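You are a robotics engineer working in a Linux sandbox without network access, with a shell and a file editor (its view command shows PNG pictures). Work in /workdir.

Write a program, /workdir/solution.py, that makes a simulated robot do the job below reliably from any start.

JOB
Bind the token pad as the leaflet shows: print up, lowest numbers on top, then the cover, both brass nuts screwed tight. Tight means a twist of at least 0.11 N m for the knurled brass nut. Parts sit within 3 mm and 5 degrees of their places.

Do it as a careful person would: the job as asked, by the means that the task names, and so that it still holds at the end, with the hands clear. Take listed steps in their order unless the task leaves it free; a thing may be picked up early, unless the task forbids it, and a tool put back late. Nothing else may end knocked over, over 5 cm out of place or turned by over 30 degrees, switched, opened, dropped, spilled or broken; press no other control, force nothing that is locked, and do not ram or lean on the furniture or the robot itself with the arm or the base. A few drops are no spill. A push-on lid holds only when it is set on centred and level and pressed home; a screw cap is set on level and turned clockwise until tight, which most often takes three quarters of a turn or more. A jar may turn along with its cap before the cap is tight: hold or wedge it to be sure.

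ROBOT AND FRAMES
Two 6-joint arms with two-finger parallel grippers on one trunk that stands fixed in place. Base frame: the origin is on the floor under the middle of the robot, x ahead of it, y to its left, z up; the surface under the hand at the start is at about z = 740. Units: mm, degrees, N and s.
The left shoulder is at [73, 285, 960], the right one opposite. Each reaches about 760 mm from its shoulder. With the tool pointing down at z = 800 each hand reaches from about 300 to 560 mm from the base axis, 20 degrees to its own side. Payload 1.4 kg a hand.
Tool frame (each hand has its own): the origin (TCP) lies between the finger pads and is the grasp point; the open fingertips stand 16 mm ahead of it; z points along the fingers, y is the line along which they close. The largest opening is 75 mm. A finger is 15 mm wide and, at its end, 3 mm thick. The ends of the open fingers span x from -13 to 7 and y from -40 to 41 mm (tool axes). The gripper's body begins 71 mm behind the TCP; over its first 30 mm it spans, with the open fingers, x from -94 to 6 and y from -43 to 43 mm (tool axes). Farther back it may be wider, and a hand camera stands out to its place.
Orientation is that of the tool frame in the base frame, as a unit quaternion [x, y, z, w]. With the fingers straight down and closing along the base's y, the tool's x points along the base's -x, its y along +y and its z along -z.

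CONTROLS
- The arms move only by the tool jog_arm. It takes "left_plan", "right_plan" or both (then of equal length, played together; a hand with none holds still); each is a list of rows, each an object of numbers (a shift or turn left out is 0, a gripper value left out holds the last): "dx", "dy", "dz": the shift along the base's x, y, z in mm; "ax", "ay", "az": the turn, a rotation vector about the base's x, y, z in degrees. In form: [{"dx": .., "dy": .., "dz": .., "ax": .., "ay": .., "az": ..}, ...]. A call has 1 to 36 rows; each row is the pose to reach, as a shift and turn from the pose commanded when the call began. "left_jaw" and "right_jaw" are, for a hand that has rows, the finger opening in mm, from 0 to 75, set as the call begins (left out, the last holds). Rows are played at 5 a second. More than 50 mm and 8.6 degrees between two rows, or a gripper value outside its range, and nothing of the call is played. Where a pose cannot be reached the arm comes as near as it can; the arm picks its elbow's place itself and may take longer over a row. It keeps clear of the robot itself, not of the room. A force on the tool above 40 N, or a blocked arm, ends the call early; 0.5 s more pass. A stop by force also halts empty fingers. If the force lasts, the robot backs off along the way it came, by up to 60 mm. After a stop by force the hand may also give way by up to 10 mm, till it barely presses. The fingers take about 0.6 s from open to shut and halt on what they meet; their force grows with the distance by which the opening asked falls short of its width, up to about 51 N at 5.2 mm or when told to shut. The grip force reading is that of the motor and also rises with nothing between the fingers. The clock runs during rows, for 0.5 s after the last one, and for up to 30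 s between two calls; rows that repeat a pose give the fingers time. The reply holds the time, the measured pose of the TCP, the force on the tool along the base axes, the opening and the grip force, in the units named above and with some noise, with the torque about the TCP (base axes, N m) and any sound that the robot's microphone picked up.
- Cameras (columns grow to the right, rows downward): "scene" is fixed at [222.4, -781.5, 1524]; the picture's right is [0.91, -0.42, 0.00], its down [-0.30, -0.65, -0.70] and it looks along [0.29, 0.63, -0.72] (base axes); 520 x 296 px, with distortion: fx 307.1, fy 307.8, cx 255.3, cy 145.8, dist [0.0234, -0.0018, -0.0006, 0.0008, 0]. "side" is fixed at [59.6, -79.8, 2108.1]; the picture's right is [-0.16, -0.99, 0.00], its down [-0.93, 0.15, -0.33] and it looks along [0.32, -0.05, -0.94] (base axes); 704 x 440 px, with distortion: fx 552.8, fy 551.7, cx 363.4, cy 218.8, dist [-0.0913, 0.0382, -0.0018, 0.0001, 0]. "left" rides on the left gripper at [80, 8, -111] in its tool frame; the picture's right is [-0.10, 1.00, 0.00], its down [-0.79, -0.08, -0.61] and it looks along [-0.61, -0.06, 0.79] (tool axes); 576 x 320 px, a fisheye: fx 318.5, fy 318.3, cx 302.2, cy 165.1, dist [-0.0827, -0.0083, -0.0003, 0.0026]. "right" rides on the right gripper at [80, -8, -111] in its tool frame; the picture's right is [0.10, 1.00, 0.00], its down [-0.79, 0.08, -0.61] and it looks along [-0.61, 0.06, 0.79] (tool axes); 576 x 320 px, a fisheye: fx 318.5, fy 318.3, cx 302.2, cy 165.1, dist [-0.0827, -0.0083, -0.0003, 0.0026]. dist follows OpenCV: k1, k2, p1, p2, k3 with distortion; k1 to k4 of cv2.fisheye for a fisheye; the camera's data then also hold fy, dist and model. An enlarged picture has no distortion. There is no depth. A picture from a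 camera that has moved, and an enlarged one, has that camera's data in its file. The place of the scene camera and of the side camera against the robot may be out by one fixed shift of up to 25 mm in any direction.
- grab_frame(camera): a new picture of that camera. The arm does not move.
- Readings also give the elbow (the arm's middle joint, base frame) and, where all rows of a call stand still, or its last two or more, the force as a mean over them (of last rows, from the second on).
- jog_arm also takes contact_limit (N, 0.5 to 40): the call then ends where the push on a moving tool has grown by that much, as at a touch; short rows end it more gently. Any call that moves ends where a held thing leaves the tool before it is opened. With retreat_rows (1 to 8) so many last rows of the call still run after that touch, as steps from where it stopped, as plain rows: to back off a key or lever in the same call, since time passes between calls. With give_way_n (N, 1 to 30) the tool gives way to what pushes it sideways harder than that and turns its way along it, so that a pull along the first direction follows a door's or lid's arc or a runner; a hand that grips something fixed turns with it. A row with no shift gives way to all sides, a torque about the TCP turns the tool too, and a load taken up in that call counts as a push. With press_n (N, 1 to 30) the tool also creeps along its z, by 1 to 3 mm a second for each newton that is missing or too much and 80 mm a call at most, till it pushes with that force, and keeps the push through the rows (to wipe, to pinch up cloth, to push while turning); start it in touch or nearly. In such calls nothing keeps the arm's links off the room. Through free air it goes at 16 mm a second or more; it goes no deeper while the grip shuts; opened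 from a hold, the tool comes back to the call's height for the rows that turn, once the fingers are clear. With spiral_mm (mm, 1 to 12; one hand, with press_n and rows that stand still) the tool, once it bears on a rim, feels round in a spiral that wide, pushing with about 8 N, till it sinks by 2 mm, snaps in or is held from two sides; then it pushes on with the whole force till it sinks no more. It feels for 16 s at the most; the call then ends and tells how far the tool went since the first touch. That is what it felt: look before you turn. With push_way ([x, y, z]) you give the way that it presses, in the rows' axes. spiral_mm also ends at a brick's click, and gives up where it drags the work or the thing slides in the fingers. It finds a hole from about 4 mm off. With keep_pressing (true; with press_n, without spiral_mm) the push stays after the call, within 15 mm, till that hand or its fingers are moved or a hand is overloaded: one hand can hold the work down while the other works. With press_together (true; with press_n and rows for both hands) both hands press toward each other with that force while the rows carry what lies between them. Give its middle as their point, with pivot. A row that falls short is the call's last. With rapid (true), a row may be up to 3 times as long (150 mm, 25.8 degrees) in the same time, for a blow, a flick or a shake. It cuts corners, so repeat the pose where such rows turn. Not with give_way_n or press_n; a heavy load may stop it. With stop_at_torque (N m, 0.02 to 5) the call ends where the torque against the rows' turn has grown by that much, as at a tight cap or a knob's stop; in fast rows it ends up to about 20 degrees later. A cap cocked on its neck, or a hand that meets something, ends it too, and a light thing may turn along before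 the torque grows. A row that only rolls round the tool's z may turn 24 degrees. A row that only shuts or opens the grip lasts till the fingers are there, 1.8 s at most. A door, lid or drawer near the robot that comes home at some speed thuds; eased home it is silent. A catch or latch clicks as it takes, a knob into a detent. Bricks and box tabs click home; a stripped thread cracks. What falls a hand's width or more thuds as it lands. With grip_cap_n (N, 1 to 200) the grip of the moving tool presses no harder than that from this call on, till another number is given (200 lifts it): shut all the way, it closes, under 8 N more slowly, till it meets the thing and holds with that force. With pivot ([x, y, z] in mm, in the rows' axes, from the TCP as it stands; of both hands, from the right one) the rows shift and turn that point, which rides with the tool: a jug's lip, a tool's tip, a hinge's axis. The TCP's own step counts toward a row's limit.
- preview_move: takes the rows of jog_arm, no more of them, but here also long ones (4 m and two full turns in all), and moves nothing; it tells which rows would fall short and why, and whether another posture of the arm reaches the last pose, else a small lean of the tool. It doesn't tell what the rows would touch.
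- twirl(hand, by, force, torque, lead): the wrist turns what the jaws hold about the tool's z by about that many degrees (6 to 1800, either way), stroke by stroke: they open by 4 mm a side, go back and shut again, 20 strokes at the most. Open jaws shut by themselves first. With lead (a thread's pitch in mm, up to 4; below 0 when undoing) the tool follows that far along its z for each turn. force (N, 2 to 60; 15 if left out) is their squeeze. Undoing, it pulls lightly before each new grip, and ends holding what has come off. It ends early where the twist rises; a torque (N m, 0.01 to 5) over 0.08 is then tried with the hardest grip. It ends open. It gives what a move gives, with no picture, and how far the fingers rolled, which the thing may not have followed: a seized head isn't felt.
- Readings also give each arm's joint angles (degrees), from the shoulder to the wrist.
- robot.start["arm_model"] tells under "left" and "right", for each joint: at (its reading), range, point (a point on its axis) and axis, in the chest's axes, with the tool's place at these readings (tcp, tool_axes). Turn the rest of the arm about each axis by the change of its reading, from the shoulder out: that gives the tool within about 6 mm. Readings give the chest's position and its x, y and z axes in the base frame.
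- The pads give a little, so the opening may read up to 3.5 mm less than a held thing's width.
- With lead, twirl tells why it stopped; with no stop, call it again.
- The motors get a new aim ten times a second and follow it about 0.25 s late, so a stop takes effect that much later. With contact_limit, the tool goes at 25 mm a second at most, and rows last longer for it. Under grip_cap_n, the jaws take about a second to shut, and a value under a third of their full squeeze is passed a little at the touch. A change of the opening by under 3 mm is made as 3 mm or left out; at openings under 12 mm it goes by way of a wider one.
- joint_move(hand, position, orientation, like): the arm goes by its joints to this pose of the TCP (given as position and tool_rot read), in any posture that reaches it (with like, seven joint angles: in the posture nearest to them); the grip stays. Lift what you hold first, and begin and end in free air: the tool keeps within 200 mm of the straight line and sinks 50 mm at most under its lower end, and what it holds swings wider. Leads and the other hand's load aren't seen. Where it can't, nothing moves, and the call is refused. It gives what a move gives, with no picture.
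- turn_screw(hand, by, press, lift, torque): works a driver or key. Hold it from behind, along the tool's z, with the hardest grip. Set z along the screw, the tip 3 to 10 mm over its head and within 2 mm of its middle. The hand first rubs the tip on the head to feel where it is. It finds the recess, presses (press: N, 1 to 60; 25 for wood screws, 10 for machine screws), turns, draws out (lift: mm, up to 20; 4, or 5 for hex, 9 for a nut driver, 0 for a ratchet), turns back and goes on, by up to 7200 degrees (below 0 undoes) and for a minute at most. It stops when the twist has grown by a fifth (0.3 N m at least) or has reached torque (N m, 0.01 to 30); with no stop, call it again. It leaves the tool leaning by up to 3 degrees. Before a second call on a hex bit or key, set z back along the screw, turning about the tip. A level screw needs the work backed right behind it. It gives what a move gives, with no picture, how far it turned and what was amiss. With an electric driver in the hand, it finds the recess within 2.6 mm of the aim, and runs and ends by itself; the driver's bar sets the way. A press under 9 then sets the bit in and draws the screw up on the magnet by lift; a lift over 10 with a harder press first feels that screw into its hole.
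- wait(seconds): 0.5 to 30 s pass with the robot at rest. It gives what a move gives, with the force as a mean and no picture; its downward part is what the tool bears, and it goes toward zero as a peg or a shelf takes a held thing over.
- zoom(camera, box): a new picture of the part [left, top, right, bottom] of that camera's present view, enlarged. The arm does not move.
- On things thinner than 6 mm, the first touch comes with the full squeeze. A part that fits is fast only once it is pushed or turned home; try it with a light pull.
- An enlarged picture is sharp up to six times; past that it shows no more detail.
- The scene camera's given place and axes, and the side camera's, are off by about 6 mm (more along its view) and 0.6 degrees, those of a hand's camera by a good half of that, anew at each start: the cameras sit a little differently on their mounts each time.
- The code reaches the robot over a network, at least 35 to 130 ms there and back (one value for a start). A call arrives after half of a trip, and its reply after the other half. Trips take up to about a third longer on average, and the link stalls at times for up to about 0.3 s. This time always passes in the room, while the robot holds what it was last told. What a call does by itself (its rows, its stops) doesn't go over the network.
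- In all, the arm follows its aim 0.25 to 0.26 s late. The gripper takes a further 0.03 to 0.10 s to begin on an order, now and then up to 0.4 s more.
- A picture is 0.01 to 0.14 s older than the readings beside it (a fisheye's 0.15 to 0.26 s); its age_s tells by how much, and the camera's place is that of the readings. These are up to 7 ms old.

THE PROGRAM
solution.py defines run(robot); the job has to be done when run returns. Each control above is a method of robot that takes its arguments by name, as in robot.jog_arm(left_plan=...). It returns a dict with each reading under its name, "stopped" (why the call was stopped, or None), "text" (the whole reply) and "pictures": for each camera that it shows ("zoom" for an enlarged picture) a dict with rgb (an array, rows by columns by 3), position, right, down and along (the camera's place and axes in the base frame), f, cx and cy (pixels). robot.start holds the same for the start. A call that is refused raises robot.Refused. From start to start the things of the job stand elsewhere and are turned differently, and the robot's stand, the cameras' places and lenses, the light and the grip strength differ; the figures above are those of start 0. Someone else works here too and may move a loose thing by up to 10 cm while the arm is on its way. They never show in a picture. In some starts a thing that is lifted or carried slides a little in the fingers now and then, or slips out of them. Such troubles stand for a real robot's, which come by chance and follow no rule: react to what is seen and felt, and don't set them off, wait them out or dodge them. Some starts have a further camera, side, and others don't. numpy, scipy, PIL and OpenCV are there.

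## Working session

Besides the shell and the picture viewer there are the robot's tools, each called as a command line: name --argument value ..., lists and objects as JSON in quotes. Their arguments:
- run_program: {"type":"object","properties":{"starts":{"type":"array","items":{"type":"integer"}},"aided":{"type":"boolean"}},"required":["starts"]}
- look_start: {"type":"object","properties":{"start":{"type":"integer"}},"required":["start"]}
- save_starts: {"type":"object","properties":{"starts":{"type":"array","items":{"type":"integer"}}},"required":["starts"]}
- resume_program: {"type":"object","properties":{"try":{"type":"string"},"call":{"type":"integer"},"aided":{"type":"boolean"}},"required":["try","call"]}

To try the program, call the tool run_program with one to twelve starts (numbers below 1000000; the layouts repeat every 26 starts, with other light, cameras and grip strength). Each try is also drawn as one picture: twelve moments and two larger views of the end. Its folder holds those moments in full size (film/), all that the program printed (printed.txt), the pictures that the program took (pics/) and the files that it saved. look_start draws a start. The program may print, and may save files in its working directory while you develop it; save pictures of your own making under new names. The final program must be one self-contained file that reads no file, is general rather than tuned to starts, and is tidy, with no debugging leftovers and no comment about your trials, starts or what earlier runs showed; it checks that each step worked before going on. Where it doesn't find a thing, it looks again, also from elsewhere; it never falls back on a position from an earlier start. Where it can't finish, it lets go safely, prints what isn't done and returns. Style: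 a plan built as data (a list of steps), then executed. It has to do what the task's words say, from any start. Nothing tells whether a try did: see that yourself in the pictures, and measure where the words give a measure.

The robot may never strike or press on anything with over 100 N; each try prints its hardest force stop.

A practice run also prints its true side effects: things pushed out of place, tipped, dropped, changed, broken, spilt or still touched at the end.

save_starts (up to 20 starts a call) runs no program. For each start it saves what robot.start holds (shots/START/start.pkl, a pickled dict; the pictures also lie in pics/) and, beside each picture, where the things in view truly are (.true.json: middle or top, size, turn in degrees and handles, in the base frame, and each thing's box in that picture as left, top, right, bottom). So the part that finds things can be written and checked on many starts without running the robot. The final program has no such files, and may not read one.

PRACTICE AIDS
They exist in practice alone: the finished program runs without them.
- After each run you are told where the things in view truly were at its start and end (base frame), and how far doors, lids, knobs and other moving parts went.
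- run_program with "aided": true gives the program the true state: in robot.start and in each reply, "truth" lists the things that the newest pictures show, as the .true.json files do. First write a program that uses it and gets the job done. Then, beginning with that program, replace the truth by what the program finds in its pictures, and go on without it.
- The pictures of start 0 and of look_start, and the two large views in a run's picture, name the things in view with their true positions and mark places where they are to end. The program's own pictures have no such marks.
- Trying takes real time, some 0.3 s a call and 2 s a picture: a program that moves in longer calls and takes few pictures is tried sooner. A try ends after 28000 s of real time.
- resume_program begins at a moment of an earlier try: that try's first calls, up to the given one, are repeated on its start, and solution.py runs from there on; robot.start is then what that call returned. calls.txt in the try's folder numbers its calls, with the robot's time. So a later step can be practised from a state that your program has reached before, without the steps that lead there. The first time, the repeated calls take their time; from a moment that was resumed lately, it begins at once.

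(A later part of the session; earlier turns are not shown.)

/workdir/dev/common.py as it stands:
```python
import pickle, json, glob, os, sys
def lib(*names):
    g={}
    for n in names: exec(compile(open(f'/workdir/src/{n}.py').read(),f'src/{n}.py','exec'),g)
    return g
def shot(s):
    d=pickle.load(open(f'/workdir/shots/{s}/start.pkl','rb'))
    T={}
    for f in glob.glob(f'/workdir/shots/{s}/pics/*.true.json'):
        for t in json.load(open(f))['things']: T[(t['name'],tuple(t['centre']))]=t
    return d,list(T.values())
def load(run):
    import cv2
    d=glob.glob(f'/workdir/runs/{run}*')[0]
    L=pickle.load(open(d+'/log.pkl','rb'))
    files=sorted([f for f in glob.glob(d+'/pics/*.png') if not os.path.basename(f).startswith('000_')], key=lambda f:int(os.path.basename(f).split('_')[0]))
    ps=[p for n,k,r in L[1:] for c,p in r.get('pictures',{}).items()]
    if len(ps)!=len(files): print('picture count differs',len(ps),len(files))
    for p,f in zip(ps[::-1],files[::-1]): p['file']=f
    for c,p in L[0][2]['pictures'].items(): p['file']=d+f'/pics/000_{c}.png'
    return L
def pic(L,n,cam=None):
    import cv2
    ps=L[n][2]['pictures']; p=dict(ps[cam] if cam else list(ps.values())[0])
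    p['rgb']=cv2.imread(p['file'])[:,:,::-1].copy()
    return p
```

```bash
cd /workdir && cat src/e_bench.py dev/harness.py; cat rs.sh mk.sh dev/x30.py
```

```text
# ----------------------------------------------------------- the workplace

FIRST_NUMBERS = {"pink": 1, "yellow": 501, "green": 1001, "blue": 1501}
WADS = sorted(FIRST_NUMBERS, key=FIRST_NUMBERS.get, reverse=True)   # from the bottom up
REST = np.array([112.0, 40.0, 14.0])
LOOKOUTS = ((0, 250, 985, 2), (55, 260, 985, 3), (45, 340, 1000, 22), (15, 340, 1000, 22), (-20, 330, 1000, 22))


def top_points(length, width):
    return table_grid((0, 0), (1, 1), 1 / 12, 0)[:, ::3].reshape(-1, 3) * [length / 2, width / 2, 1]


class Bench:
    """Both arms, and what is known of the things on the table."""

    def __init__(self, robot):
        self.link, self.calibration = Link(robot), Calibration()
        self.arms = [Arm(self.link, hand, self.calibration) for hand in HANDS]
        self.slabs, self.nuts, self.rests, self.bumps, self.blind_spots = {}, [], [], [], []
        self.stack, self.turns, self.printed = ["board"], [0.0, 0.0], {}

    def level(self, name):
        """The height at which a part's top is expected."""
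        if name == "nut":
            return TABLE + NUT_HEIGHT
        if name in self.stack:
            return TABLE + sum(THICKNESS[below] for below in self.stack[:self.stack.index(name) + 1])
        raised = name == "cover" and (name not in self.slabs or self.slabs[name][2, 3] > TABLE + 10)
        return TABLE + THICKNESS[name] + raised * REST[2]

    def pad(self, above=0.0):
        """The frame of the pad's top, or one that much higher."""
        return levelled(self.slabs[self.stack[-1]], self.level(self.stack[-1]) + above)

    def heads(self, pad=None):
        """Where the posts end."""
        return apply(levelled(self.pad() if pad is None else pad, TABLE + POST_TOP), HOLES)

    def on_posts(self, frame):
        """Whether a slab at this frame has the posts in its holes."""
        if self.stack[-1] not in self.slabs:
            return False
        return np.linalg.norm((apply(frame, HOLES) - self.heads())[:, :2], axis=1).max() < 12

    def note(self, name, frame):
        if name == "nut":
            self.nuts = [other for other in self.nuts if distance(other, frame) > 21] + [frame]
            return
        self.slabs[name] = frame
        if name in self.stack or self.on_posts(frame):
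            return
        gap = frame[2, 3] - TABLE - THICKNESS[name]
        if name == "cover" and abs(gap - REST[2]) < 5:
            self.rests = [other for other in self.rests if distance(other, frame) > 21] + [frame]
        if gap > 8 or tilt_of(frame) > 3.5:
            self.bumps.append(frame)    # something lies under the slab there

    def forget(self, name, frame):
        self.slabs.pop(name, None)
        self.nuts = [other for other in self.nuts if name != "nut" or distance(other, frame) > 21]

    def obstacles(self, name, frame):
        """Points on all that stands on the table, but for the part that lies at this frame."""
        points = [apply(other, top_points(LENGTH, WIDTH)) for kind, other in self.slabs.items() if kind != name]
        points += [apply(other, nut_points()) for other in self.nuts if name != "nut" or distance(other, frame) > 21]
        points += [apply(rest, top_points(*REST[:2])) - THICKNESS["cover"] * UP for rest in self.rests
                   if name != "cover" or distance(rest, frame) > 21]
        if name not in self.stack and self.stack[-1] in self.slabs:
            points += [self.heads() - drop * UP for drop in np.arange(5, POST_TOP, 5)]
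            points += [head + POST_RADIUS * ring(6) for head in self.heads()]
        return np.vstack([np.zeros((0, 3)), *points])

    def park(self, arm):
        parked = arm.radial(*LOOKOUTS[-1])
        if distance(arm.tool(), parked) > 30:
            arm.travel(parked)

    def go(self, arm, target):
        """Travels there, with the other arm out of the way."""
        self.park(next(other for other in self.arms if other is not arm))
        arm.travel(target)

    # ---- looking

    def measure(self, arm, name, guess):
        """A close look at a part that lies about there; its frame, or None."""
        frame = self.measure_nut(arm, guess) if name == "nut" else self.measure_slab(arm, name, guess)
        if frame is not None:
            self.forget(name, guess)
            self.note(name, frame)
        return frame

    def measure_nut(self, arm, guess):
        on_pad = guess[2, 3] > self.level("nut") + 25
        level = self.pad(NUT_HEIGHT)[2, 3] if on_pad else self.level("nut")
        for _ in range(2):
            guess = levelled(guess, level)
            frame = fit_loose_nut(arm.look(apply(guess, nut_points(10 if on_pad else 22))), guess)
            if frame is None or distance(frame, guess) < 12:
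                break
            guess = frame
        return frame if frame is None or tilt_of(frame) > 45 else levelled(frame, level)

    def fit_from(self, view, name, guess, tilt):
        """Fits a slab that may be tilted by about so much against the guess; None if the picture doesn't agree."""
        stacked = name in self.stack[1:]
        rise, tilt = (2, np.clip(tilt_of(self.slabs[name]), 0.7, 4)) if stacked else (30, tilt)
        leeway = (60, 60, rise, tilt, tilt, 20)
        frame, clarity = facing(view, name, fit_slab(view, name, guess, leeway, 48).frame)
        if stacked and frame[:3, 0] @ self.pad()[:3, 0] < 0:
            frame = frame @ HALF_TURN
        fit = fit_slab(view, name, frame, leeway, 8)
        debug_fit(self, view, name, fit, tilt, clarity, print_share(view, fit.frame))
        sure = fit.support[2:4].min() > 0.2 if stacked else clarity > 0.25 or tilt_of(fit.frame) > 45
        return fit if fit.good and sure else None

    def fit_fallen(self, view, name, near):
        """The best fit of a slab that has come to rest on or against the pad, or None."""
        fits = []
        for rise, leans in ((45, (0, -30, 30)), (25, (0, -25, 25)), (33, (-55, 55, -85, 85))):
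            place = search_blob(view, name, TABLE + rise, near[:2, 3])
            for lean in () if place is None else leans:
                guess = place @ pose(rot=turn((1, 0, 0), lean))
                if apply(inverse(guess), view.pose[:3, 3])[2] > 40:
                    fits.append(self.fit_from(view, name, guess, 20))
        fits = [fit for fit in fits if fit and fit.support.sum() > 3.3 and foot_of(name, fit.frame) > TABLE - 8]
        return max(fits, key=lambda fit: fit.support.sum(), default=None)

    def measure_slab(self, arm, name, guess):
        for _ in range(2):
            view = arm.look(apply(guess, slab_corners(22, (0, 30 if name == "board" else 0))))
            places = [place for place, _ in search_slab(view, name, guess[2, 3], guess[:2, 3], (170, 170))]
            nearest = min(places, key=lambda place: distance(place, guess), default=guess)
            guess = guess if tilt_of(guess) > 4 and distance(nearest, guess) < 20 else nearest
            fit = self.fit_from(view, name, guess, 6)
            if name not in self.stack and not (fit and fit.support.sum() > 4):
                fallen = self.fit_fallen(view, name, guess)
                fit = fallen if not fit or fallen and fallen.support.sum() > fit.support.sum() + 0.5 else fit
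            if fit:
                in_camera = inverse(view.pose) @ fit.frame
                self.printed[name] = print_share(view, fit.frame) > 0.05
                if name not in self.stack and self.on_posts(fit.frame):
                    self.calibration.observe(arm, view, name, fit, self.pad(THICKNESS[name])[2, 3])
                elif name != "cover" or name in self.stack:
                    self.calibration.observe(arm, view, name, fit, self.level(name))
                return arm.place(view).pose @ in_camera
            if not places or view.shows(view.project(apply(guess, slab_corners()))).all():
                break
        return None

    def scan(self, arm, names):
        """Looks for these parts in a wide picture from where the arm is; gives the frames found, by name."""
        view, found = arm.look(), {}
        for name in names:
            if name == "nut":
                guesses = search_nuts(arm.place(view))
            else:
                places = search_slab(arm.place(view), name, self.level(name))
                guesses = [place for place, share in places if share > 0.4]
            looks = (self.measure(arm, name, guess) for guess in guesses
                     if distance(guess, view.pose) < 620 and guess[0, 3] < 790)
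            frames = list(itertools.islice((frame for frame in looks if frame is not None), 3 if name == "nut" else 1))
            if name == "nut":
                self.nuts = frames + [nut for nut in self.nuts if all(distance(nut, frame) > 40 for frame in frames)]
            if frames:
                found[name] = frames[0]
        return found

    def survey(self):
        for arm in self.arms:
            self.park(arm)
        for arm in self.arms:
            arm.calibrate_camera()
            for lookout in LOOKOUTS:
                self.go(arm, arm.radial(*lookout))
                self.scan(arm, [*WADS, "board", "cover", "nut"])
        for arm in self.arms:
            for name in sorted(set(self.slabs) - {"cover"}, key=lambda name: arm.radius(self.slabs[name][:3, 3])):
                for _, tool in itertools.islice(self.overlooks(self.slabs[name][:3, 3], [arm]), 2):
                    if self.calibration.sightings[arm.hand] < 6:
                        self.go(arm, tool)
                        self.measure(arm, name, self.slabs[name])

    def overlooks(self, point, arms=None):
        """Arms and poses from which that point shows well, best first."""
        for arm in sorted(arms or self.arms, key=lambda arm: arm.radius(point)):
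            radius = arm.radius(point)
            reach, pitch = np.clip(radius - 60, 230, 470), np.clip((radius - 500) / 8, 0, 25)
            tools = [arm.radial(swing - arm.side * arm.azimuth(point), reach, point[2] + height, pitch)
                     for swing, height in ((0, 150), (16, 200), (-16, 175))]
            tools[1:1] = [pointing(point + 110 * UP, arm.azimuth(point) + yaw) for yaw in (-85, 85)]
            yield from ((arm, tool) for tool in tools if radius < 800 and arm.margin(tool) > 0)

    def locate(self, name, hint):
        """A part's present frame: where it was seen last, or else wherever it is."""
        for arm, tool in itertools.islice(self.overlooks(hint[:3, 3]), 5) if hint is not None else ():
            self.go(arm, tool)
            frame = self.measure(arm, name, hint)
            frame = self.scan(arm, [name]).get(name) if frame is None else frame
            if frame is not None:
                return frame
        if hint is not None and name not in self.stack:
            self.forget(name, hint)
        for arm, lookout in itertools.product(self.arms, LOOKOUTS):
            self.go(arm, arm.radial(*lookout))
            frame = self.scan(arm, [name]).get(name)
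            if frame is not None:
                return frame
        raise Trouble(f"the {name} is nowhere to be seen")


# ======== development harness ========
import pickle as _pickle, time as _time, traceback as _tb
class _Log:
    def __init__(s, robot):
        s._r = robot; s.start = robot.start; s.Refused = robot.Refused; s.log = [('start', {}, s._strip(robot.start))]; s.n = 0
    def _strip(s, r):
        o = {k: v for k, v in r.items() if k != 'pictures'}
        o['pictures'] = {c: {k: v for k, v in p.items() if k != 'rgb'} for c, p in r.get('pictures', {}).items()}
        return o
    def __getattr__(s, name):
        f = getattr(s._r, name)
        def g(**kw):
            s.n += 1
            try:
                r = f(**kw)
            except s.Refused as e:
                s.log.append((name, kw, {'refused': str(e)})); print('REFUSED', s.n, name, e); raise
            s.log.append((name, kw, s._strip(r)))
            for c, p in r.get('pictures', {}).items():
                p['call'] = s.n
            return r
        return g
_run = run
def run(robot):
    L = _Log(robot); globals()['LOG'] = L
    t = _time.time()
    try:
        _run(L)
    except Exception:
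        print(_tb.format_exc())
    finally:
        _pickle.dump(L.log, open('log.pkl', 'wb'))
        print('real', round(_time.time() - t), 'calls', L.n)
_dbg = open('dbg.txt', 'w')
_print = print
def print(*a, **k):
    _print(*a, **k, file=_dbg); _dbg.flush()
    if a and str(a[0]).startswith(('Traceback', 'Trouble', 'real', 'Not done', 'Done')): _print(*a, **k)
np.set_printoptions(suppress=True, precision=2, linewidth=190)
def debug(*a):
    print(LOG.n, *a)
def debug_view(arm, view, hulls):
    LOG.log[-1][2]['view'] = dict(pose=view.pose.copy(), tool=arm.tool(), width=float(arm.reading('width')), cast=view.cast, hand=arm.hand, hulls=hulls)
    view.call = LOG.n
def debug_fit(arm, view, name, fit, *more):
    LOG.log[view.call][2].setdefault('fits', []).append((name, inverse(view.pose) @ fit.frame))
    debug('fit', name, fit.good, fit.support, fit.frame[:3, 3], round(yaw_of(fit.frame), 2), 'tilt', round(tilt_of(fit.frame), 2), np.array(more))
def debug_round(view, frame, targets, score, found, errors):
    LOG.log[view.call][2].setdefault('marks', []).append(targets)
    LOG.log[view.call][2].setdefault('rounds', []).append(inverse(view.pose) @ frame)
    debug('round', frame[:3, 3], 'tilt', round(tilt_of(frame), 2), 'score', round(float(score), 2), 'found', round(found, 2), 'err', round(float(np.median(abs(errors))) if len(errors) else 9, 3))
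def checkpoint(b, tag):
    b.link.call('wait', seconds=0.5)
    state = dict(call=LOG.n + BASE, bench={k: v for k, v in vars(b).items() if k not in ('link', 'arms', 'calibration')}, cal=vars(b.calibration),
                 arms=[{k: v for k, v in vars(a).items() if k not in ('link', 'calibration', 'kinematics', 'lens')} for a in b.arms],
                 kin=[vars(a.kinematics) for a in b.arms], lens=[{**vars(a.lens), 'rgb': a.lens.rgb.shape} for a in b.arms])
    _pickle.dump(state, open(f'ck_{tag}.pkl', 'wb')); debug('CHECKPOINT', tag, state['call'])
BASE = 0
def restore(robot):
    import base64, zlib
    global BASE
    st = _pickle.loads(zlib.decompress(base64.b64decode(STATE))); BASE = st['call']
    def make(cls, d):
        o = cls.__new__(cls); vars(o).update(d); return o
    b = make(Bench, {'bumps': [], 'blind_spots': [], 'printed': {}, **st['bench']}); b.link = Link(robot); b.calibration = make(Calibration, {'sightings': collections.Counter(), **st['cal']})
    b.arms = [make(Arm, {**a, 'link': b.link, 'calibration': b.calibration, 'kinematics': make(Kinematics, k), 'lens': make(View, {**l, 'rgb': np.zeros(l['rgb'])})})
              for a, k, l in zip(st['arms'], st['kin'], st['lens'])]
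    for a in b.arms: a.zeroed = a.kinematics.solve(pointing(a.kinematics.base * [1, 1, 0] + ZEROED_AT, 0))
    return b
#!/bin/sh
# rs.sh run tag extra.py... : build with an embedded checkpoint
run=$1; tag=$2; shift; shift
./mk.sh "$@"
python3 - $run $tag <<'P'
import sys,glob,pickle,base64,zlib
f=glob.glob(f'runs/{sys.argv[1]}*/ck_{sys.argv[2]}.pkl')[0]; raw=open(f,'rb').read()
open('solution.py','a').write('STATE = %r\n'%base64.b64encode(zlib.compress(raw)).decode())
print(f,'call',pickle.loads(raw)['call'])
P
#!/bin/sh
cat src/[a-w]_*.py "$@" dev/harness.py > solution.py
python3 -m pyflakes solution.py 2>/dev/null | grep -v -E "LOG|imported but|redefinition"; python3 -c "import ast;ast.parse(open('solution.py').read())"

def run(robot):
    robot.start = {**robot.start, 'arm_model': MODEL, 'pictures': {h: robot.grab_frame(camera=h)['pictures'][h] for h in HANDS}}
    b = Bench(robot)
    b.stack = ['board', *WADS]
    b.slabs['pink'] = flat_pose(*PAD)
    for arm in b.arms[::-1]:
        b.park(arm)
    b.arms[1].calibrate_camera()
    b.stack.append('cover'); b.slabs['cover'] = flat_pose(*PAD)
    b.locate('cover', b.pad())
    for arm, tool in b.overlooks(b.pad()[:3, 3], b.arms[1:]):
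        b.go(arm, tool); b.measure(arm, 'cover', b.pad())
    b.stack.pop(); b.slabs['pink'] = shifted(b.slabs['cover'], [14, 10, -3])
    debug('GO')
    carry_out(b, PLAN[6], 1)
MODEL = {'left': {'at': [34.76, 22.32, 0.0, 83.54, 74.83, 89.66, 34.43], 'range': [[-148.0, 173.0], [-88.0, 118.0], [0.0, 0.0], [2.0, 175.0], [-88.0, 88.0], [2.0, 178.0], [-118.0, 118.0]], 'point': [[60.0, 300.0, -40.9], [76.4, 288.6, 0.0], [76.4, 288.6, 0.0], [158.8, 231.4, 244.2], [365.9, 87.7, 235.0], [397.6, 65.7, 160.5], [364.7, 88.3, 125.7]], 'axis': [[0.0, 0.0, -1.0], [0.5702, 0.8215, 0.0], [0.0, 0.0, 0.0], [0.5702, 0.8215, 0.0], [0.5702, 0.8215, 0.0], [0.8215, -0.5701, -0.0119], [0.0131, -0.0019, 0.9999]], 'slides': [False, False, False, False, False, False, False], 'tcp': [319.0, 88.8, -4.7], 'tool_axes': [[-0.9999, 0.0057, 0.0131], [0.0058, 1.0, 0.0018], [-0.0131, 0.0019, -0.9999]]}, 'right': {'at': [12.58, 8.83, 0.0, 100.88, 70.29, 89.81, 12.7], 'range': [[-148.0, 173.0], [-88.0, 118.0], [0.0, 0.0], [2.0, 175.0], [-88.0, 88.0], [2.0, 178.0], [-118.0, 118.0]], 'point': [[60.0, -300.0, -40.9], [79.5, -295.6, 0.0], [79.5, -295.6, 0.0], [119.1, -286.8, 260.9], [363.9, -232.2, 234.7], [402.5, -223.6, 160.7], [363.9, -232.1, 125.4]], 'axis': [[0.0, 0.0, 1.0], [-0.2177, 0.976, 0.0], [0.0, 0.0, 0.0], [-0.2177, 0.976, 0.0], [-0.2177, 0.976, 0.0], [-0.976, -0.2177, 0.0], [-0.0008, 0.0032, -1.0]], 'slides': [False, False, False, False, False, False, False], 'tcp': [319.8, -231.6, -5.5], 'tool_axes': [[-1.0, 0.0022, 0.0008], [0.0022, 1.0, 0.0032], [-0.0008, 0.0032, -1.0]]}}
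PAD = (463, -104, 783.7, 64)
```

```bash
cd /workdir && cat runs/073_start104/printed.txt; grep -n -E "STOPPED|Trouble|CHECKPOINT|RESULT|move |slide|nudge" runs/073_start104/dbg.txt | cut -c1-220 | head -70
```

```text
Trouble: the green doesn't go onto the posts
Trouble: the nut isn't on its post
Done: the pad is bound
real 1858 calls 1106
102:82 CHECKPOINT parts0 82
106:85 move board False right 3 grip [ 0.   0.  12.5] 180 0 to [ 460.  -180.   743.7] 120 stance 0
125:113 CHECKPOINT back1 113
129:117 move blue False right 61 grip [26.36 -0.    8.26] 180 45 to [280. 120. 750.] -100 stance 0
144:142 move blue True right 5 grip [ 0.99 -0.    8.82] 180 8 to [ 459.38 -182.1   753.7 ] 120 stance 0
170:173 RESULT blue PASS [22.83 21.42] [2.6 0.1 0.3]
185:188 CHECKPOINT blue2 188
189:191 move green True right 0 grip [0. 0. 8.] 180 0 to [ 462.23 -183.37  763.7 ] 120 stance 0
216:223 RESULT green FAIL [1.   1.17] [ 1.2 -0.5  7.7]
231:242 RESULT green FAIL [0.65 1.16] [2.2 0.6 6.5]
248:264 RESULT green FAIL [ 1.07 15.34] [ 1.7 -0.5  3.7]
267:287 RESULT green FAIL [ 8.21 18.39] [ 1.7 -0.7  2.2]
268:Trouble: the green doesn't go onto the posts
280:305 move green True right 0 grip [0. 0. 8.] 180 0 to [ 461.75 -178.84  763.7 ] 120 stance 0
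302:332 RESULT green PASS [20.12 19.69] [ 0.7 -1.1 -1. ]
317:346 CHECKPOINT green3 346
321:349 move yellow True right 5 grip [0. 0. 8.] 360 0 to [ 463.75 -175.3   773.7 ] 119 stance 0
347:380 RESULT yellow PASS [22.72 22.08] [ 1.7  1.4 -0.9]
362:395 CHECKPOINT yellow4 395
366:398 move pink True right 16 grip [0. 0. 8.] 360 0 to [ 464.83 -177.43  783.7 ] 119 stance 0
395:432 RESULT pink PASS [21.01 20.84] [ 1.2  0.8 -0.2]
410:445 CHECKPOINT pink5 445
413:448 move cover False right 101 grip [ 6.17 -1.54 11.26] 166 45 to [ 490. -360.  743.] -140 stance 0
427:473 move cover True right 0 grip [ 0.   0.  12.5] 180 0 to [ 464.6  -176.46  786.7 ] 119 stance 0
450:503 RESULT cover PASS [5.34 5.53] [-0.1  1.1 -0.5]
471:515 CHECKPOINT cover6 515
476:522 move nut False right 41 grip [-5.98  2.18  8.76] 340 45 to [ 520. -360.  751.] 80 stance 0
492:547 move nut True right 0 grip [0.  0.  8.5] 100 0 to [ 475.26 -231.33  806.  ] 180 stance 0
508:569 RESULT nut [-0.64  0.19  2.79] [2.1 0.5 3.3]
570:762 CHECKPOINT first7 762
577:771 move nut False left 41 grip [-6.36  0.    8.76] 360 45 to [400.  30. 751.] -100 stance 0
595:800 move nut True right 0 grip [0.  0.  8.5] 240 0 to [ 435.61 -133.3   806.  ] -120 stance 0
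618:831 RESULT nut [-0.36  0.65  1.5 ] [ 0.3 -0.5  3.1]
621:Trouble: the nut isn't on its post
631:849 nudge right [ 429.76 -117.83  804.72] [ 0.71 -0.71 -0.  ]
635:859 slide nut right 29 grip [ 0.  0. 16.] 0 by [-65.78 -23.94   0.  ] [ 0.39 41.62]
637:864 STOPPED stopped in row 24 (right hand): the force on the tool passed its limit at 50 N (the readings are from after the stop); the commanded pose is now the measured one
642:876 nudge right [ 325.34 -179.53  757.96] [-0.26  0.97 -0.  ]
648:887 move nut True right 0 grip [0.  0.  8.5] 20 0 to [ 436.58 -133.33  806.  ] -80 stance 0
675:919 RESULT nut [-0.69 -0.96  3.34] [-0.9 -0.2  2.6]
739:1104 CHECKPOINT second8 1104
740:1106 CHECKPOINT hands9 1106
```

```bash
cd /workdir && cat runs/073_start97/printed.txt; grep -n -E "STOPPED|Trouble|CHECKPOINT|RESULT|unseen|slide|nudge" runs/073_start97/dbg.txt | cut -c1-200 | head -50; cat src/a_geom.py
```

```text
Trouble: the blue slipped from the left hand
Trouble: the cover slipped from the left hand
Done: the pad is bound
real 1536 calls 935
106:89 CHECKPOINT parts0 89
131:122 CHECKPOINT back1 122
162:Trouble: the blue slipped from the left hand
211:241 RESULT blue PASS [21.58 20.13] [ 1.6 -1.9 -1.6]
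225:254 unseen blue []
226:255 CHECKPOINT blue2 255
255:289 RESULT green PASS [16.15 19.9 ] [ 2.3  1.5 -1.4]
269:304 unseen green []
270:305 CHECKPOINT green3 305
297:336 RESULT yellow PASS [22.74 20.45] [ 0.7 -1.5 -1.1]
311:349 unseen yellow []
312:350 CHECKPOINT yellow4 350
356:406 RESULT pink PASS [19.88 18.71] [ 1.6  1.6 -0.2]
370:420 unseen pink []
371:421 CHECKPOINT pink5 421
406:Trouble: the cover slipped from the left hand
424:485 unseen cover []
425:486 CHECKPOINT cover6 486
448:517 RESULT nut [-0.26  0.41  2.45] [ 1.6 -0.9  4.4]
511:704 CHECKPOINT first7 704
544:744 RESULT nut [-0.97  0.08  2.45] [2.  0.3 3. ]
608:933 CHECKPOINT second8 933
609:935 CHECKPOINT hands9 935
"""Binds the token pad: four wads and the cover go over the back board's posts, and two nuts are screwed tight.

The hands' cameras find the parts and calibrate the arms on the way. Every part is measured again in the
fingers and after it is let go. The steps are listed in PLAN, at the end of this file.
Units are mm, degrees, N and N m; a pose is a 4 x 4 matrix in the base frame.
"""

import collections
import copy
import itertools

import cv2
import numpy as np
from scipy.spatial import ConvexHull, cKDTree
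from scipy.spatial.transform import Rotation

UP = np.array([0.0, 0.0, 1.0])
HANDS = ("left", "right")


# ---------------------------------------------------------------- geometry

def turn(axis, degrees):
    """Rotation matrix about an axis."""
    axis = np.asarray(axis, float)
    return Rotation.from_rotvec(axis / np.linalg.norm(axis) * np.radians(degrees)).as_matrix()


def rotvec(rot):
    return np.degrees(Rotation.from_matrix(rot).as_rotvec())


def from_rotvec(degrees):
    return Rotation.from_rotvec(np.radians(degrees)).as_matrix()


def pose(position=(0, 0, 0), rot=None):
    out = np.eye(4)
    out[:3, 3] = position
    if rot is not None:
        out[:3, :3] = rot
    return out


def flat_pose(x, y, z, yaw):
    return pose((x, y, z), turn(UP, yaw))


def inverse(frame):
    return pose(-frame[:3, :3].T @ frame[:3, 3], frame[:3, :3].T)


def apply(frame, points):
    """Points moved by a pose, or by each of a stack of poses."""
    origin = frame[:3, 3] if frame.ndim == 2 else frame[..., None, :3, 3]
    return np.asarray(points, float) @ frame[..., :3, :3].swapaxes(-1, -2) + origin


def shifted(frame, shift):
    out = frame.copy()
    out[..., :3, 3] += shift
    return out


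def yaw_of(frame):
    return np.degrees(np.arctan2(frame[1, 0], frame[0, 0]))


def tilt_of(frame):
    return np.degrees(np.arccos(np.clip(frame[2, 2], -1, 1)))


def wrap(degrees):
    return (degrees + 180) % 360 - 180


def unit(vector):
    return vector / (np.linalg.norm(vector, axis=-1, keepdims=True) + 1e-12)


def heading(degrees):
    return np.array([np.cos(np.radians(degrees)), np.sin(np.radians(degrees)), 0.0])


def between(start, end, share):
    """The pose that share of the way from one pose to another."""
    rot = from_rotvec(share * rotvec(end[:3, :3] @ start[:3, :3].T)) @ start[:3, :3]
    return pose(start[:3, 3] + share * (end[:3, 3] - start[:3, 3]), rot)


def difference(frame, other):
    """Shift and turn from the other pose to this one."""
    return np.concatenate([frame[:3, 3] - other[:3, 3], rotvec(frame[:3, :3] @ other[:3, :3].T)])


def distance(frame, other):
    return np.linalg.norm(frame[..., :3, 3] - other[..., :3, 3], axis=-1)


def pointing(position, yaw, pitch=0.0):
    """A tool pose with level jaws, the fingers leaning from straight down toward the heading yaw."""
    rot = np.column_stack([-heading(yaw), heading(yaw + 90), -UP])
    return pose(position, rot @ turn((0, 1, 0), -pitch))


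def levelled(frame, height):
    return flat_pose(*frame[:2, 3], height, yaw_of(frame))


def ring(count):
    angles = np.arange(count) * 2 * np.pi / count
    return np.column_stack([np.cos(angles), np.sin(angles), np.zeros(count)])


def outside(hulls, points):
    """About how far each point lies outside the nearest of some convex bodies."""
    planes = [ConvexHull(hull).equations for hull in hulls]
    return np.min([(points @ faces[:, :3].T + faces[:, 3]).max(-1) for faces in planes], 0)


# -------------------------------------------------------------- kinematics

class Kinematics:
    """Closed-form model of one arm. A posture is (azimuth, upper arm's pitch, forearm's pitch,
    wrist's pitch, side swing, roll) in degrees, with the pitches counted from straight up."""

    def __init__(self, model, chest):
        points, axes = np.array(model["point"]) + chest, np.array(model["axis"])
        wrist = points[5] + axes[5] * ((points[6] - points[5]) @ axes[5])
        self.base = np.array([*points[0, :2], points[1, 2]])
        self.shoulder = np.linalg.norm(points[1] - self.base)
        self.upper = np.linalg.norm(points[3] - points[1])
        self.fore = np.linalg.norm(points[4] - points[3])
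        self.link = np.linalg.norm(wrist - points[4])
        self.wrist = np.array(model["tool_axes"]) @ (wrist - chest - model["tcp"])

    def joints(self, posture):
        """Shoulder, elbow, forearm's end and wrist."""
        out = heading(posture[0])
        points = [self.base + self.shoulder * out]
        for length, pitch in zip((self.upper, self.fore, self.link), np.radians(posture[1:4])):
            points.append(points[-1] + length * (np.sin(pitch) * out + np.cos(pitch) * UP))
        return np.array(points)

    def forward(self, posture):
        rot = Rotation.from_euler("ZYX", [posture[0], posture[3], posture[4]], degrees=True).as_matrix()
        rot = rot @ turn(UP, posture[5])
        return pose(self.joints(posture)[-1] - rot @ self.wrist, rot)

    def solve(self, frames):
        """Postures for a stack of tool poses; out of reach, the elbow comes out bent backward."""
        rot = frames[..., :3, :3]
        wrist = frames[..., :3, 3] + rot @ self.wrist - self.base
        azimuth = np.arctan2(wrist[..., 1], wrist[..., 0])
        c, s = np.cos(azimuth)[..., None], np.sin(azimuth)[..., None]
        outward, sideways = c * rot[..., 0, :] + s * rot[..., 1, :], c * rot[..., 1, :] - s * rot[..., 0, :]
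        pitch = np.arctan2(outward[..., 2], rot[..., 2, 2]) % (2 * np.pi)
        swing = -np.arcsin(np.clip(sideways[..., 2], -1, 1))
        roll = np.arctan2(sideways[..., 0], sideways[..., 1])
        r = np.hypot(wrist[..., 0], wrist[..., 1]) - self.shoulder - self.link * np.sin(pitch)
        h = wrist[..., 2] - self.link * np.cos(pitch)
        cosine = (r * r + h * h - self.upper ** 2 - self.fore ** 2) / (2 * self.upper * self.fore)
        bend = np.arccos(np.clip(cosine, -1, 1))
        upper = np.arctan2(r, h) - np.arctan2(self.fore * np.sin(bend), self.upper + self.fore * np.cos(bend))
        bend = bend - 3.5 * np.maximum(cosine - 1, 0)
        return np.degrees(np.stack([azimuth, upper, upper + bend, pitch, swing, roll], -1))

    def elbow_need(self, posture, motion):
        """By how many degrees the elbow has to bend to stand in for a small motion of the whole arm."""
        azimuth, upper, fore = np.radians(np.moveaxis(posture, -1, 0)[:3])
        x, y, z = apply(motion, self.base) - self.base
        stretch = sum(length * ((x * np.cos(azimuth) + y * np.sin(azimuth)) * np.sin(pitch) + z * np.cos(pitch))
                      for length, pitch in ((self.upper, upper), (self.fore, fore)))
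        return np.degrees(abs(stretch) / (self.upper * self.fore * np.sin(np.maximum(fore - upper, 0.01))))

    @staticmethod
    def margin(posture):
        """How many degrees a posture keeps from its limits."""
        azimuth, upper, fore, pitch, swing, roll = np.moveaxis(posture, -1, 0)
        return np.min([(fore - upper - 12) / 2, 135 - fore + upper, 100 - abs(azimuth), upper + 35,
                       84 - abs(pitch - fore - 13.75), 70 - abs(swing), 112 - abs(roll)], axis=0)
```

```bash
cd /workdir && sed -n 595,648p runs/073_start104/dbg.txt | cut -c1-200; cat dev/v2.py | head -40
```

```text
800 move nut True right 0 grip [0.  0.  8.5] 240 0 to [ 435.61 -133.3   806.  ] -120 stance 0
805 stance 0.87 0
805 round [402.38  34.36 752.93] tilt 0.0 score 0.87 found 0.89 err 0.092
808 stance 0.92 0
808 round [402.06  34.32 752.53] tilt 0.0 score 0.92 found 0.97 err 0.116
809 at grasp [ 1.13  2.08 -1.12 -0.07 -0.06  0.29] [-4.6 -6.5  1.8]
810 shut [ 2.35  1.27 -2.32 -0.13  0.09  0.19] 19.4 50.7
812 round [402.43  36.5  751.52] tilt 0.0 score 0.89 found 0.69 err 0.07
816 round [399.    33.61 828.7 ] tilt 0.82 score 0.89 found 0.74 err 0.072
816 inhand [-0.03 -0.21 -0.56 -0.11  0.02  0.  ]
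819 round [ 445.4  -122.57  831.56] tilt 0.66 score 0.73 found 0.61 err 0.07
819 inhand [-0.03 -0.17 -0.03 -0.   -0.   -0.  ]
820 round [ 435.73 -133.75  795.  ] tilt 0.0 score 0.96 found 1.0 err 0.052
821 settle True [ 2.46 -0.03  0.73]
822 settle True [0.78 0.28 0.77]
823 settle False [0.66 0.49 0.85]
824 settle False [-1.54 -0.82 -0.56]
825 settle False [0.65 1.08 0.23]
826 settle False [-1.85 -0.22 -0.86]
827 settle False [0.86 0.59 1.05]
828 settle False [ 0.07 -0.54 -0.56]
830 round [ 435.97 -135.47  811.23] tilt 0.29 score 0.75 found 0.62 err 0.071
830 inhand [-0.08  0.25  0.45 -0.   -0.    0.  ]
831 RESULT nut [-0.36  0.65  1.5 ] [ 0.3 -0.5  3.1]
833 stroke 156 0.43 [ 436.24 -131.41  803.37] 810.6 19.4 [1.8 1.1 7. ] [-0.04 -0.02  0.03]
838 round [ 425.79 -108.78  793.8 ] tilt 0.0 score 0.42 found 0.64 err 0.208
Trouble: the nut isn't on its post
843 fit cover True [0.5  0.62 0.39 0.98 0.   0.5 ] [ 471.11 -175.77  787.01] 111.02 tilt 0.2 [0.7  1.   0.15]
843 cal right cover False [ 0.65 -0.26  0.31  0.07 -0.19 -0.27] 1.1
845 round [ 472.14 -230.29  801.07] tilt 0.0 score 0.85 found 0.81 err 0.096
845 on post 0 [-0.   -0.   10.87]
846 stance 0.54 0.87
846 round [ 433.84 -122.34  798.53] tilt 90.0 score 0.87 found 0.96 err 0.189
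846 on post 1 [-6.93  6.58 22.76]
849 stance 0.57 0.82
849 round [ 433.16 -121.99  798.73] tilt 90.0 score 0.82 found 0.74 err 0.117
849 nudge right [ 429.76 -117.83  804.72] [ 0.71 -0.71 -0.  ]
854 drag [ 16.97 -16.97  -0.  ] [ 19.18 -18.14  -0.09] [-3.4 -0.4  0.5]
859 stance 0.76 0.67
859 round [ 442.26 -121.66  794.  ] tilt 0.0 score 0.76 found 0.56 err 0.233
859 slide nut right 29 grip [ 0.  0. 16.] 0 by [-65.78 -23.94   0.  ] [ 0.39 41.62]
863 rub [ 4.73  2.71  2.35  0.84 -1.24  0.05] [3.3 0.2 8.4]
864 STOPPED stopped in row 24 (right hand): the force on the tool passed its limit at 50 N (the readings are from after the stop); the commanded pose is now the measured one
868 drag [-65.78 -23.94 -46.7 ] [ -4.41   1.5  -13.38] [ 2.6 -0.7  6.1]
874 stance 0.13 0.13
876 stance 0.56 0.81
876 round [ 327.32 -184.6   748.99] tilt 90.0 score 0.81 found 0.83 err 0.23
876 nudge right [ 325.34 -179.53  757.96] [-0.26  0.97 -0.  ]
881 drag [-6.21 23.18 -0.  ] [-6.83 26.87 -0.99] [ 1.9  1.  -0.2]
886 stance 0.92 0
886 round [ 319.32 -159.24  751.87] tilt 0.0 score 0.92 found 1.0 err 0.102
887 stance 0.93 0
887 round [ 319.4  -159.18  751.67] tilt 0.0 score 0.93 found 1.0 err 0.116
887 move nut True right 0 grip [0.  0.  8.5] 20 0 to [ 436.58 -133.33  806.  ] -80 stance 0
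from common import *; from draw import *
import cv2, numpy as np
G=lib('a_geom','b_cam','c_vision'); globals().update(G)
def getview(L,n):
    r=L[n][2]; v=View(pic(L,n)); d=r['view']; v.pose=d['pose']; v.tool=d['tool']; v.width=d['width']; v.hand=d['hand']
    return read_colours(v,d['cast'],[apply(d['tool'],h) for h in d.get('hulls',gripper_hulls(d['width']))])
if __name__=='__main__':
    run,cols,sc,g=sys.argv[1],int(sys.argv[2]),float(sys.argv[3]),float(sys.argv[4])
    L=load(run); ims=[]
    ns=[n for n,(a,k,r) in enumerate(L) if n and r.get('view')]
    sel=[]
    for a in sys.argv[5:]:
        if a=='wide': sel+=[n for n in ns if L[n][1]['box'][2]-L[n][1]['box'][0]>440]
        elif '-' in a: lo,hi=map(int,a.split('-')); sel+=[n for n in ns if lo<=n<=hi]
        else: sel.append(int(a))
    for n in sel or ns:
        v=getview(L,n); im=(255*(v.rgb[:,:,::-1]/255.)**(1/g)).astype(np.uint8).copy()
        for name,F in L[n][2].get('fits',[]): draw_fit(G,v,name,v.pose@F,im)
        for P in L[n][2].get('marks',[]):
            for p in P: cv2.circle(im,(int(p[0]*16),int(p[1]*16)),12,(255,0,255),-1,cv2.LINE_AA,4)
        cv2.putText(im,str(n),(4,26),0,1.0,(0,255,255),2); ims.append(im)
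    tile(ims,cols,'/workdir/dev/t.png',sc)
```

```bash
cd /workdir && sed -n 186,303p runs/073_start104/dbg.txt | grep -v -E " cal |round" | cut -c1-190
```

```text
191 fit green True [1. 1. 1. 1. 1. 1.] [ 321.11 -291.31  749.71] 173.94 tilt 0.31 [6.   0.67 0.14]
191 seat green [-13.78 -13.95] 0.3056566288279859 False
191 move green True right 0 grip [0. 0. 8.] 180 0 to [ 462.23 -183.37  763.7 ] 120 stance 0
194 fit green True [1. 1. 1. 1. 1. 1.] [ 321.28 -291.47  749.66] 173.92 tilt 0.13 [6.   0.69 0.14]
197 fit green True [1.   0.96 1.   1.   1.   1.  ] [ 321.12 -291.23  749.78] 173.95 tilt 0.16 [6.   0.64 0.14]
198 at grasp [ 3.35  0.11  1.05  0.32 -0.35  0.06] [-0.5 -1.3  1.1]
199 shut [ 1.96 -0.38 -0.97  0.12 -0.1  -0.29] 53.6 20.3
203 fit green True [1.   0.92 0.64 0.64 1.   1.  ] [ 318.32 -291.84  826.2 ] 174.0 tilt 0.34 []
203 inhand [ 0.01  0.2  -0.47  0.07 -0.02  0.05]
206 fit green True [1.   0.79 0.61 0.68 1.   1.  ] [ 372.87 -254.2   848.05] 120.0 tilt 0.73 []
206 inhand [-0.04  0.02  0.04 -0.03 -0.01 -0.04]
208 posts 104.06206681176738 [0.63 0.07 0.1 ]
211 close [-0.23  0.38 -0.  ] [19.17 21.17 -2.56] [-0.09 -0.33 -0.94]
212 settle True [ 2.8  -0.8   3.6   2.62 -0.9   3.62]
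213 settle True [-0.8  -1.11 -1.81 -0.98 -1.2  -1.62]
214 settle True [0.62 0.65 0.45 1.09 0.9  0.25]
215 settle False [-0.12  0.46  0.85  0.25  0.66  0.66]
216 settle False [-0.83  0.46  0.18 -0.45  0.67  0.16]
217 settle False [-0.88 -0.46 -0.12 -0.41 -0.19 -0.14]
218 settle False [-0.72  0.05  0.45 -0.35  0.26  0.26]
220 fit green True [1.   0.96 0.59 0.59 1.   0.94] [ 462.48 -182.37  811.25] 119.77 tilt 6.01 []
220 inhand [-0.09  0.06  0.12  0.13 -0.01  0.08]
223 fit green True [1.   0.92 0.64 0.61 1.   1.  ] [ 464.42 -181.06  803.76] 120.13 tilt 0.86 []
223 inhand [ 0.27 -0.5   0.35  0.37  0.04 -0.11]
223 RESULT green FAIL [1.   1.17] [ 1.2 -0.5  7.7]
229 fit green True [1.   0.79 0.59 0.68 1.   1.  ] [ 374.37 -250.26  850.87] 119.7 tilt 0.96 []
229 inhand [-0.21  0.39  0.06 -0.06  0.16 -0.03]
231 posts 103.98211421884592 [ 0.3   0.09 -0.03]
234 close [-0.26  0.28 -0.  ] [19.   19.22 -0.82] [-0.09 -0.31 -0.95]
235 settle True [ 1.65 -0.35  0.91  1.6  -0.38  0.91]
236 settle True [-1.24  0.15 -0.74 -1.3   0.13 -1.02]
237 settle False [-0.04  0.35 -0.64 -0.1   0.33 -0.92]
239 fit green True [1.   0.83 0.64 0.59 1.   0.94] [ 463.63 -182.22  809.25] 119.78 tilt 5.86 []
239 inhand [-0.09 -0.11 -0.44  0.19 -0.19 -0.08]
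242 fit green True [1.   0.92 0.61 0.64 1.   1.  ] [ 464.38 -181.05  803.88] 120.04 tilt 0.68 []
242 inhand [ 0.32 -0.26  0.55  0.29  1.61 -0.01]
242 RESULT green FAIL [0.65 1.16] [2.2 0.6 6.5]
248 fit green True [1.   0.92 0.59 0.66 1.   1.  ] [ 374.91 -263.68  830.83] 119.73 tilt 1.2 []
248 inhand [-0.28  0.11 -0.21 -0.26 -0.06  0.03]
250 posts 104.30233744243048 [-0.   -0.24  0.44]
253 close [ 0.08  0.33 -0.  ] [19.66 20.35  0.52] [-0.09 -0.3  -0.95]
254 settle True [ 0.96 -0.78 -0.77  0.86 -0.83 -0.57]
255 settle True [ 1.28 -0.29 -0.19  1.34 -0.26 -0.25]
256 settle True [-0.94  0.42 -0.89 -0.92  0.42 -0.99]
257 settle False [-0.55  0.23  0.51 -0.68  0.15  0.41]
258 settle False [ 0.05  0.03 -0.39 -0.08 -0.05 -0.49]
260 fit green True [1.   0.92 0.61 0.57 1.   0.88] [ 463.09 -181.53  810.46] 120.86 tilt 6.31 []
260 inhand [ 0.09  0.03  0.12  0.08  0.06 -0.04]
264 fit green True [1.   1.   0.57 0.61 1.   0.62] [ 463.08 -180.23  797.  ] 120.87 tilt 7.9 []
264 inhand [ 0.43 -0.03 -0.49  0.43  7.55 -0.21]
264 RESULT green FAIL [ 1.07 15.34] [ 1.7 -0.5  3.7]
270 fit green True [1.   1.   0.57 0.61 1.   1.  ] [ 374.36 -261.09  831.35] 120.32 tilt 0.94 []
270 inhand [-0.05 -0.18 -0.16 -0.05  0.66 -0.01]
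272 posts 104.01677610488255 [-0.63  3.31  0.03]
275 close [-0.31  0.21 -0.  ] [19.12 19.73 -0.64] [-0.14 -0.17 -0.98]
276 settle True [ 0.44  1.11  0.35 -0.02  0.87 -0.03]
277 settle False [ 2.36  0.19  0.44  2.06  0.06 -0.22]
278 settle False [ 0.66 -0.51  1.05  0.37 -0.64  0.38]
279 settle True [-1.57 -0.39 -0.35 -1.86 -0.57 -0.22]
280 settle False [ 0.42 -0.69 -0.03  0.14 -0.86  0.2 ]
281 settle True [-1.15 -0.13 -0.63 -0.94 -0.02 -0.58]
282 settle False [0.1  0.29 0.13 0.06 0.27 0.  ]
284 fit green True [1.   0.88 0.57 0.64 1.   0.88] [ 462.79 -178.52  810.57] 119.37 tilt 5.64 []
284 inhand [ 0.04  0.16 -0.18 -0.34 -0.15 -0.11]
287 fit green True [1.   1.   0.43 0.52 1.   0.69] [ 461.9  -177.89  791.43] 119.47 tilt 5.68 []
287 inhand [ 0.12  0.24 -0.25  0.3   6.96 -0.19]
287 RESULT green FAIL [ 8.21 18.39] [ 1.7 -0.7  2.2]
Trouble: the green doesn't go onto the posts
293 fit green True [1.   1.   0.43 0.55 0.94 1.  ] [ 373.56 -299.05  833.57] 139.85 tilt 0.73 []
293 inhand [ 0.45 -0.15 -0.27  0.07 -0.16  0.03]
295 lowered [ 0.14 -0.06  0.55  0.28 -0.05  0.02] [-2.1 -0.1  1.3]
296 sink 2.5 [ 0.   0.1 -0.1] [-1.7  0.   1.4]
297 sink 2.5 [ 0.   0.1 -0.1] [-0.2 -0.3  3. ]
302 fit green True [1. 1. 1. 1. 1. 1.] [ 370.12 -300.26  750.16] 140.02 tilt 0.53 [6.   0.61 0.14]
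305 fit green True [1. 1. 1. 1. 1. 1.] [ 371.36 -301.13  749.92] 139.83 tilt 0.53 [6.   0.56 0.14]
305 seat green [-13.53 -13.76] 0.5156037462845798 False
305 move green True right 0 grip [0. 0. 8.] 180 0 to [ 461.75 -178.84  763.7 ] 120 stance 0
308 fit green True [1. 1. 1. 1. 1. 1.] [ 371.67 -301.18  749.95] 139.89 tilt 0.18 [6.   0.67 0.14]
311 fit green True [1.   0.96 1.   1.   1.   1.  ] [ 371.45 -300.43  749.67] 139.96 tilt 0.18 [6.   0.64 0.14]
312 at grasp [-0.05 -1.08 -0.28  0.34  0.35 -0.14] [ 0.7  0.5 -0.4]
313 shut [ 0.65 -0.29 -0.76  0.47  0.06 -0.03] 53.6 20.1
317 fit green True [1.   0.96 0.61 0.68 1.   1.  ] [ 370.88 -300.64  827.38] 140.08 tilt 0.66 []
317 inhand [-0.48 -0.23 -0.22  0.07  0.01  0.12]
320 fit green True [1.   0.92 0.61 0.68 1.   1.  ] [ 372.8  -259.02  826.88] 120.3 tilt 0.85 []
320 inhand [ 0.33 -0.05  0.22  0.05  0.14  0.04]
322 posts 104.3096467975031 [1.4  0.7  0.43]
325 close [-0.01  0.32 -0.  ] [17.63 19.19  0.51] [-0.08 -0.31 -0.95]
326 settle True [1.95 0.12 0.54 1.95 0.11 0.4 ]
327 settle False [-0.16  0.33 -0.18 -0.32  0.23 -0.42]
329 fit green True [1.   0.96 0.61 0.61 1.   1.  ] [ 463.66 -177.51  810.69] 119.25 tilt 5.56 []
329 inhand [-0.51  0.14  0.03 -0.24 -0.14 -0.08]
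332 fit green True [0.92 0.96 0.64 0.66 0.69 0.56] [ 463.33 -175.96  785.17] 118.96 tilt 1.21 []
332 inhand [ 0.37 -0.28 -0.04  0.33 -0.08  0.08]
332 RESULT green PASS [20.12 19.69] [ 0.7 -1.1 -1. ]
333 lowered [ 0.13  0.08  2.46  0.24 -0.43  0.11] [0.8 0.4 1.1]
```

```bash
cd /workdir/dev && python3 v2.py 073_start104 3 0.7 1.3 820 830 838 843 846 859 && echo ok
```

```text
ok
```

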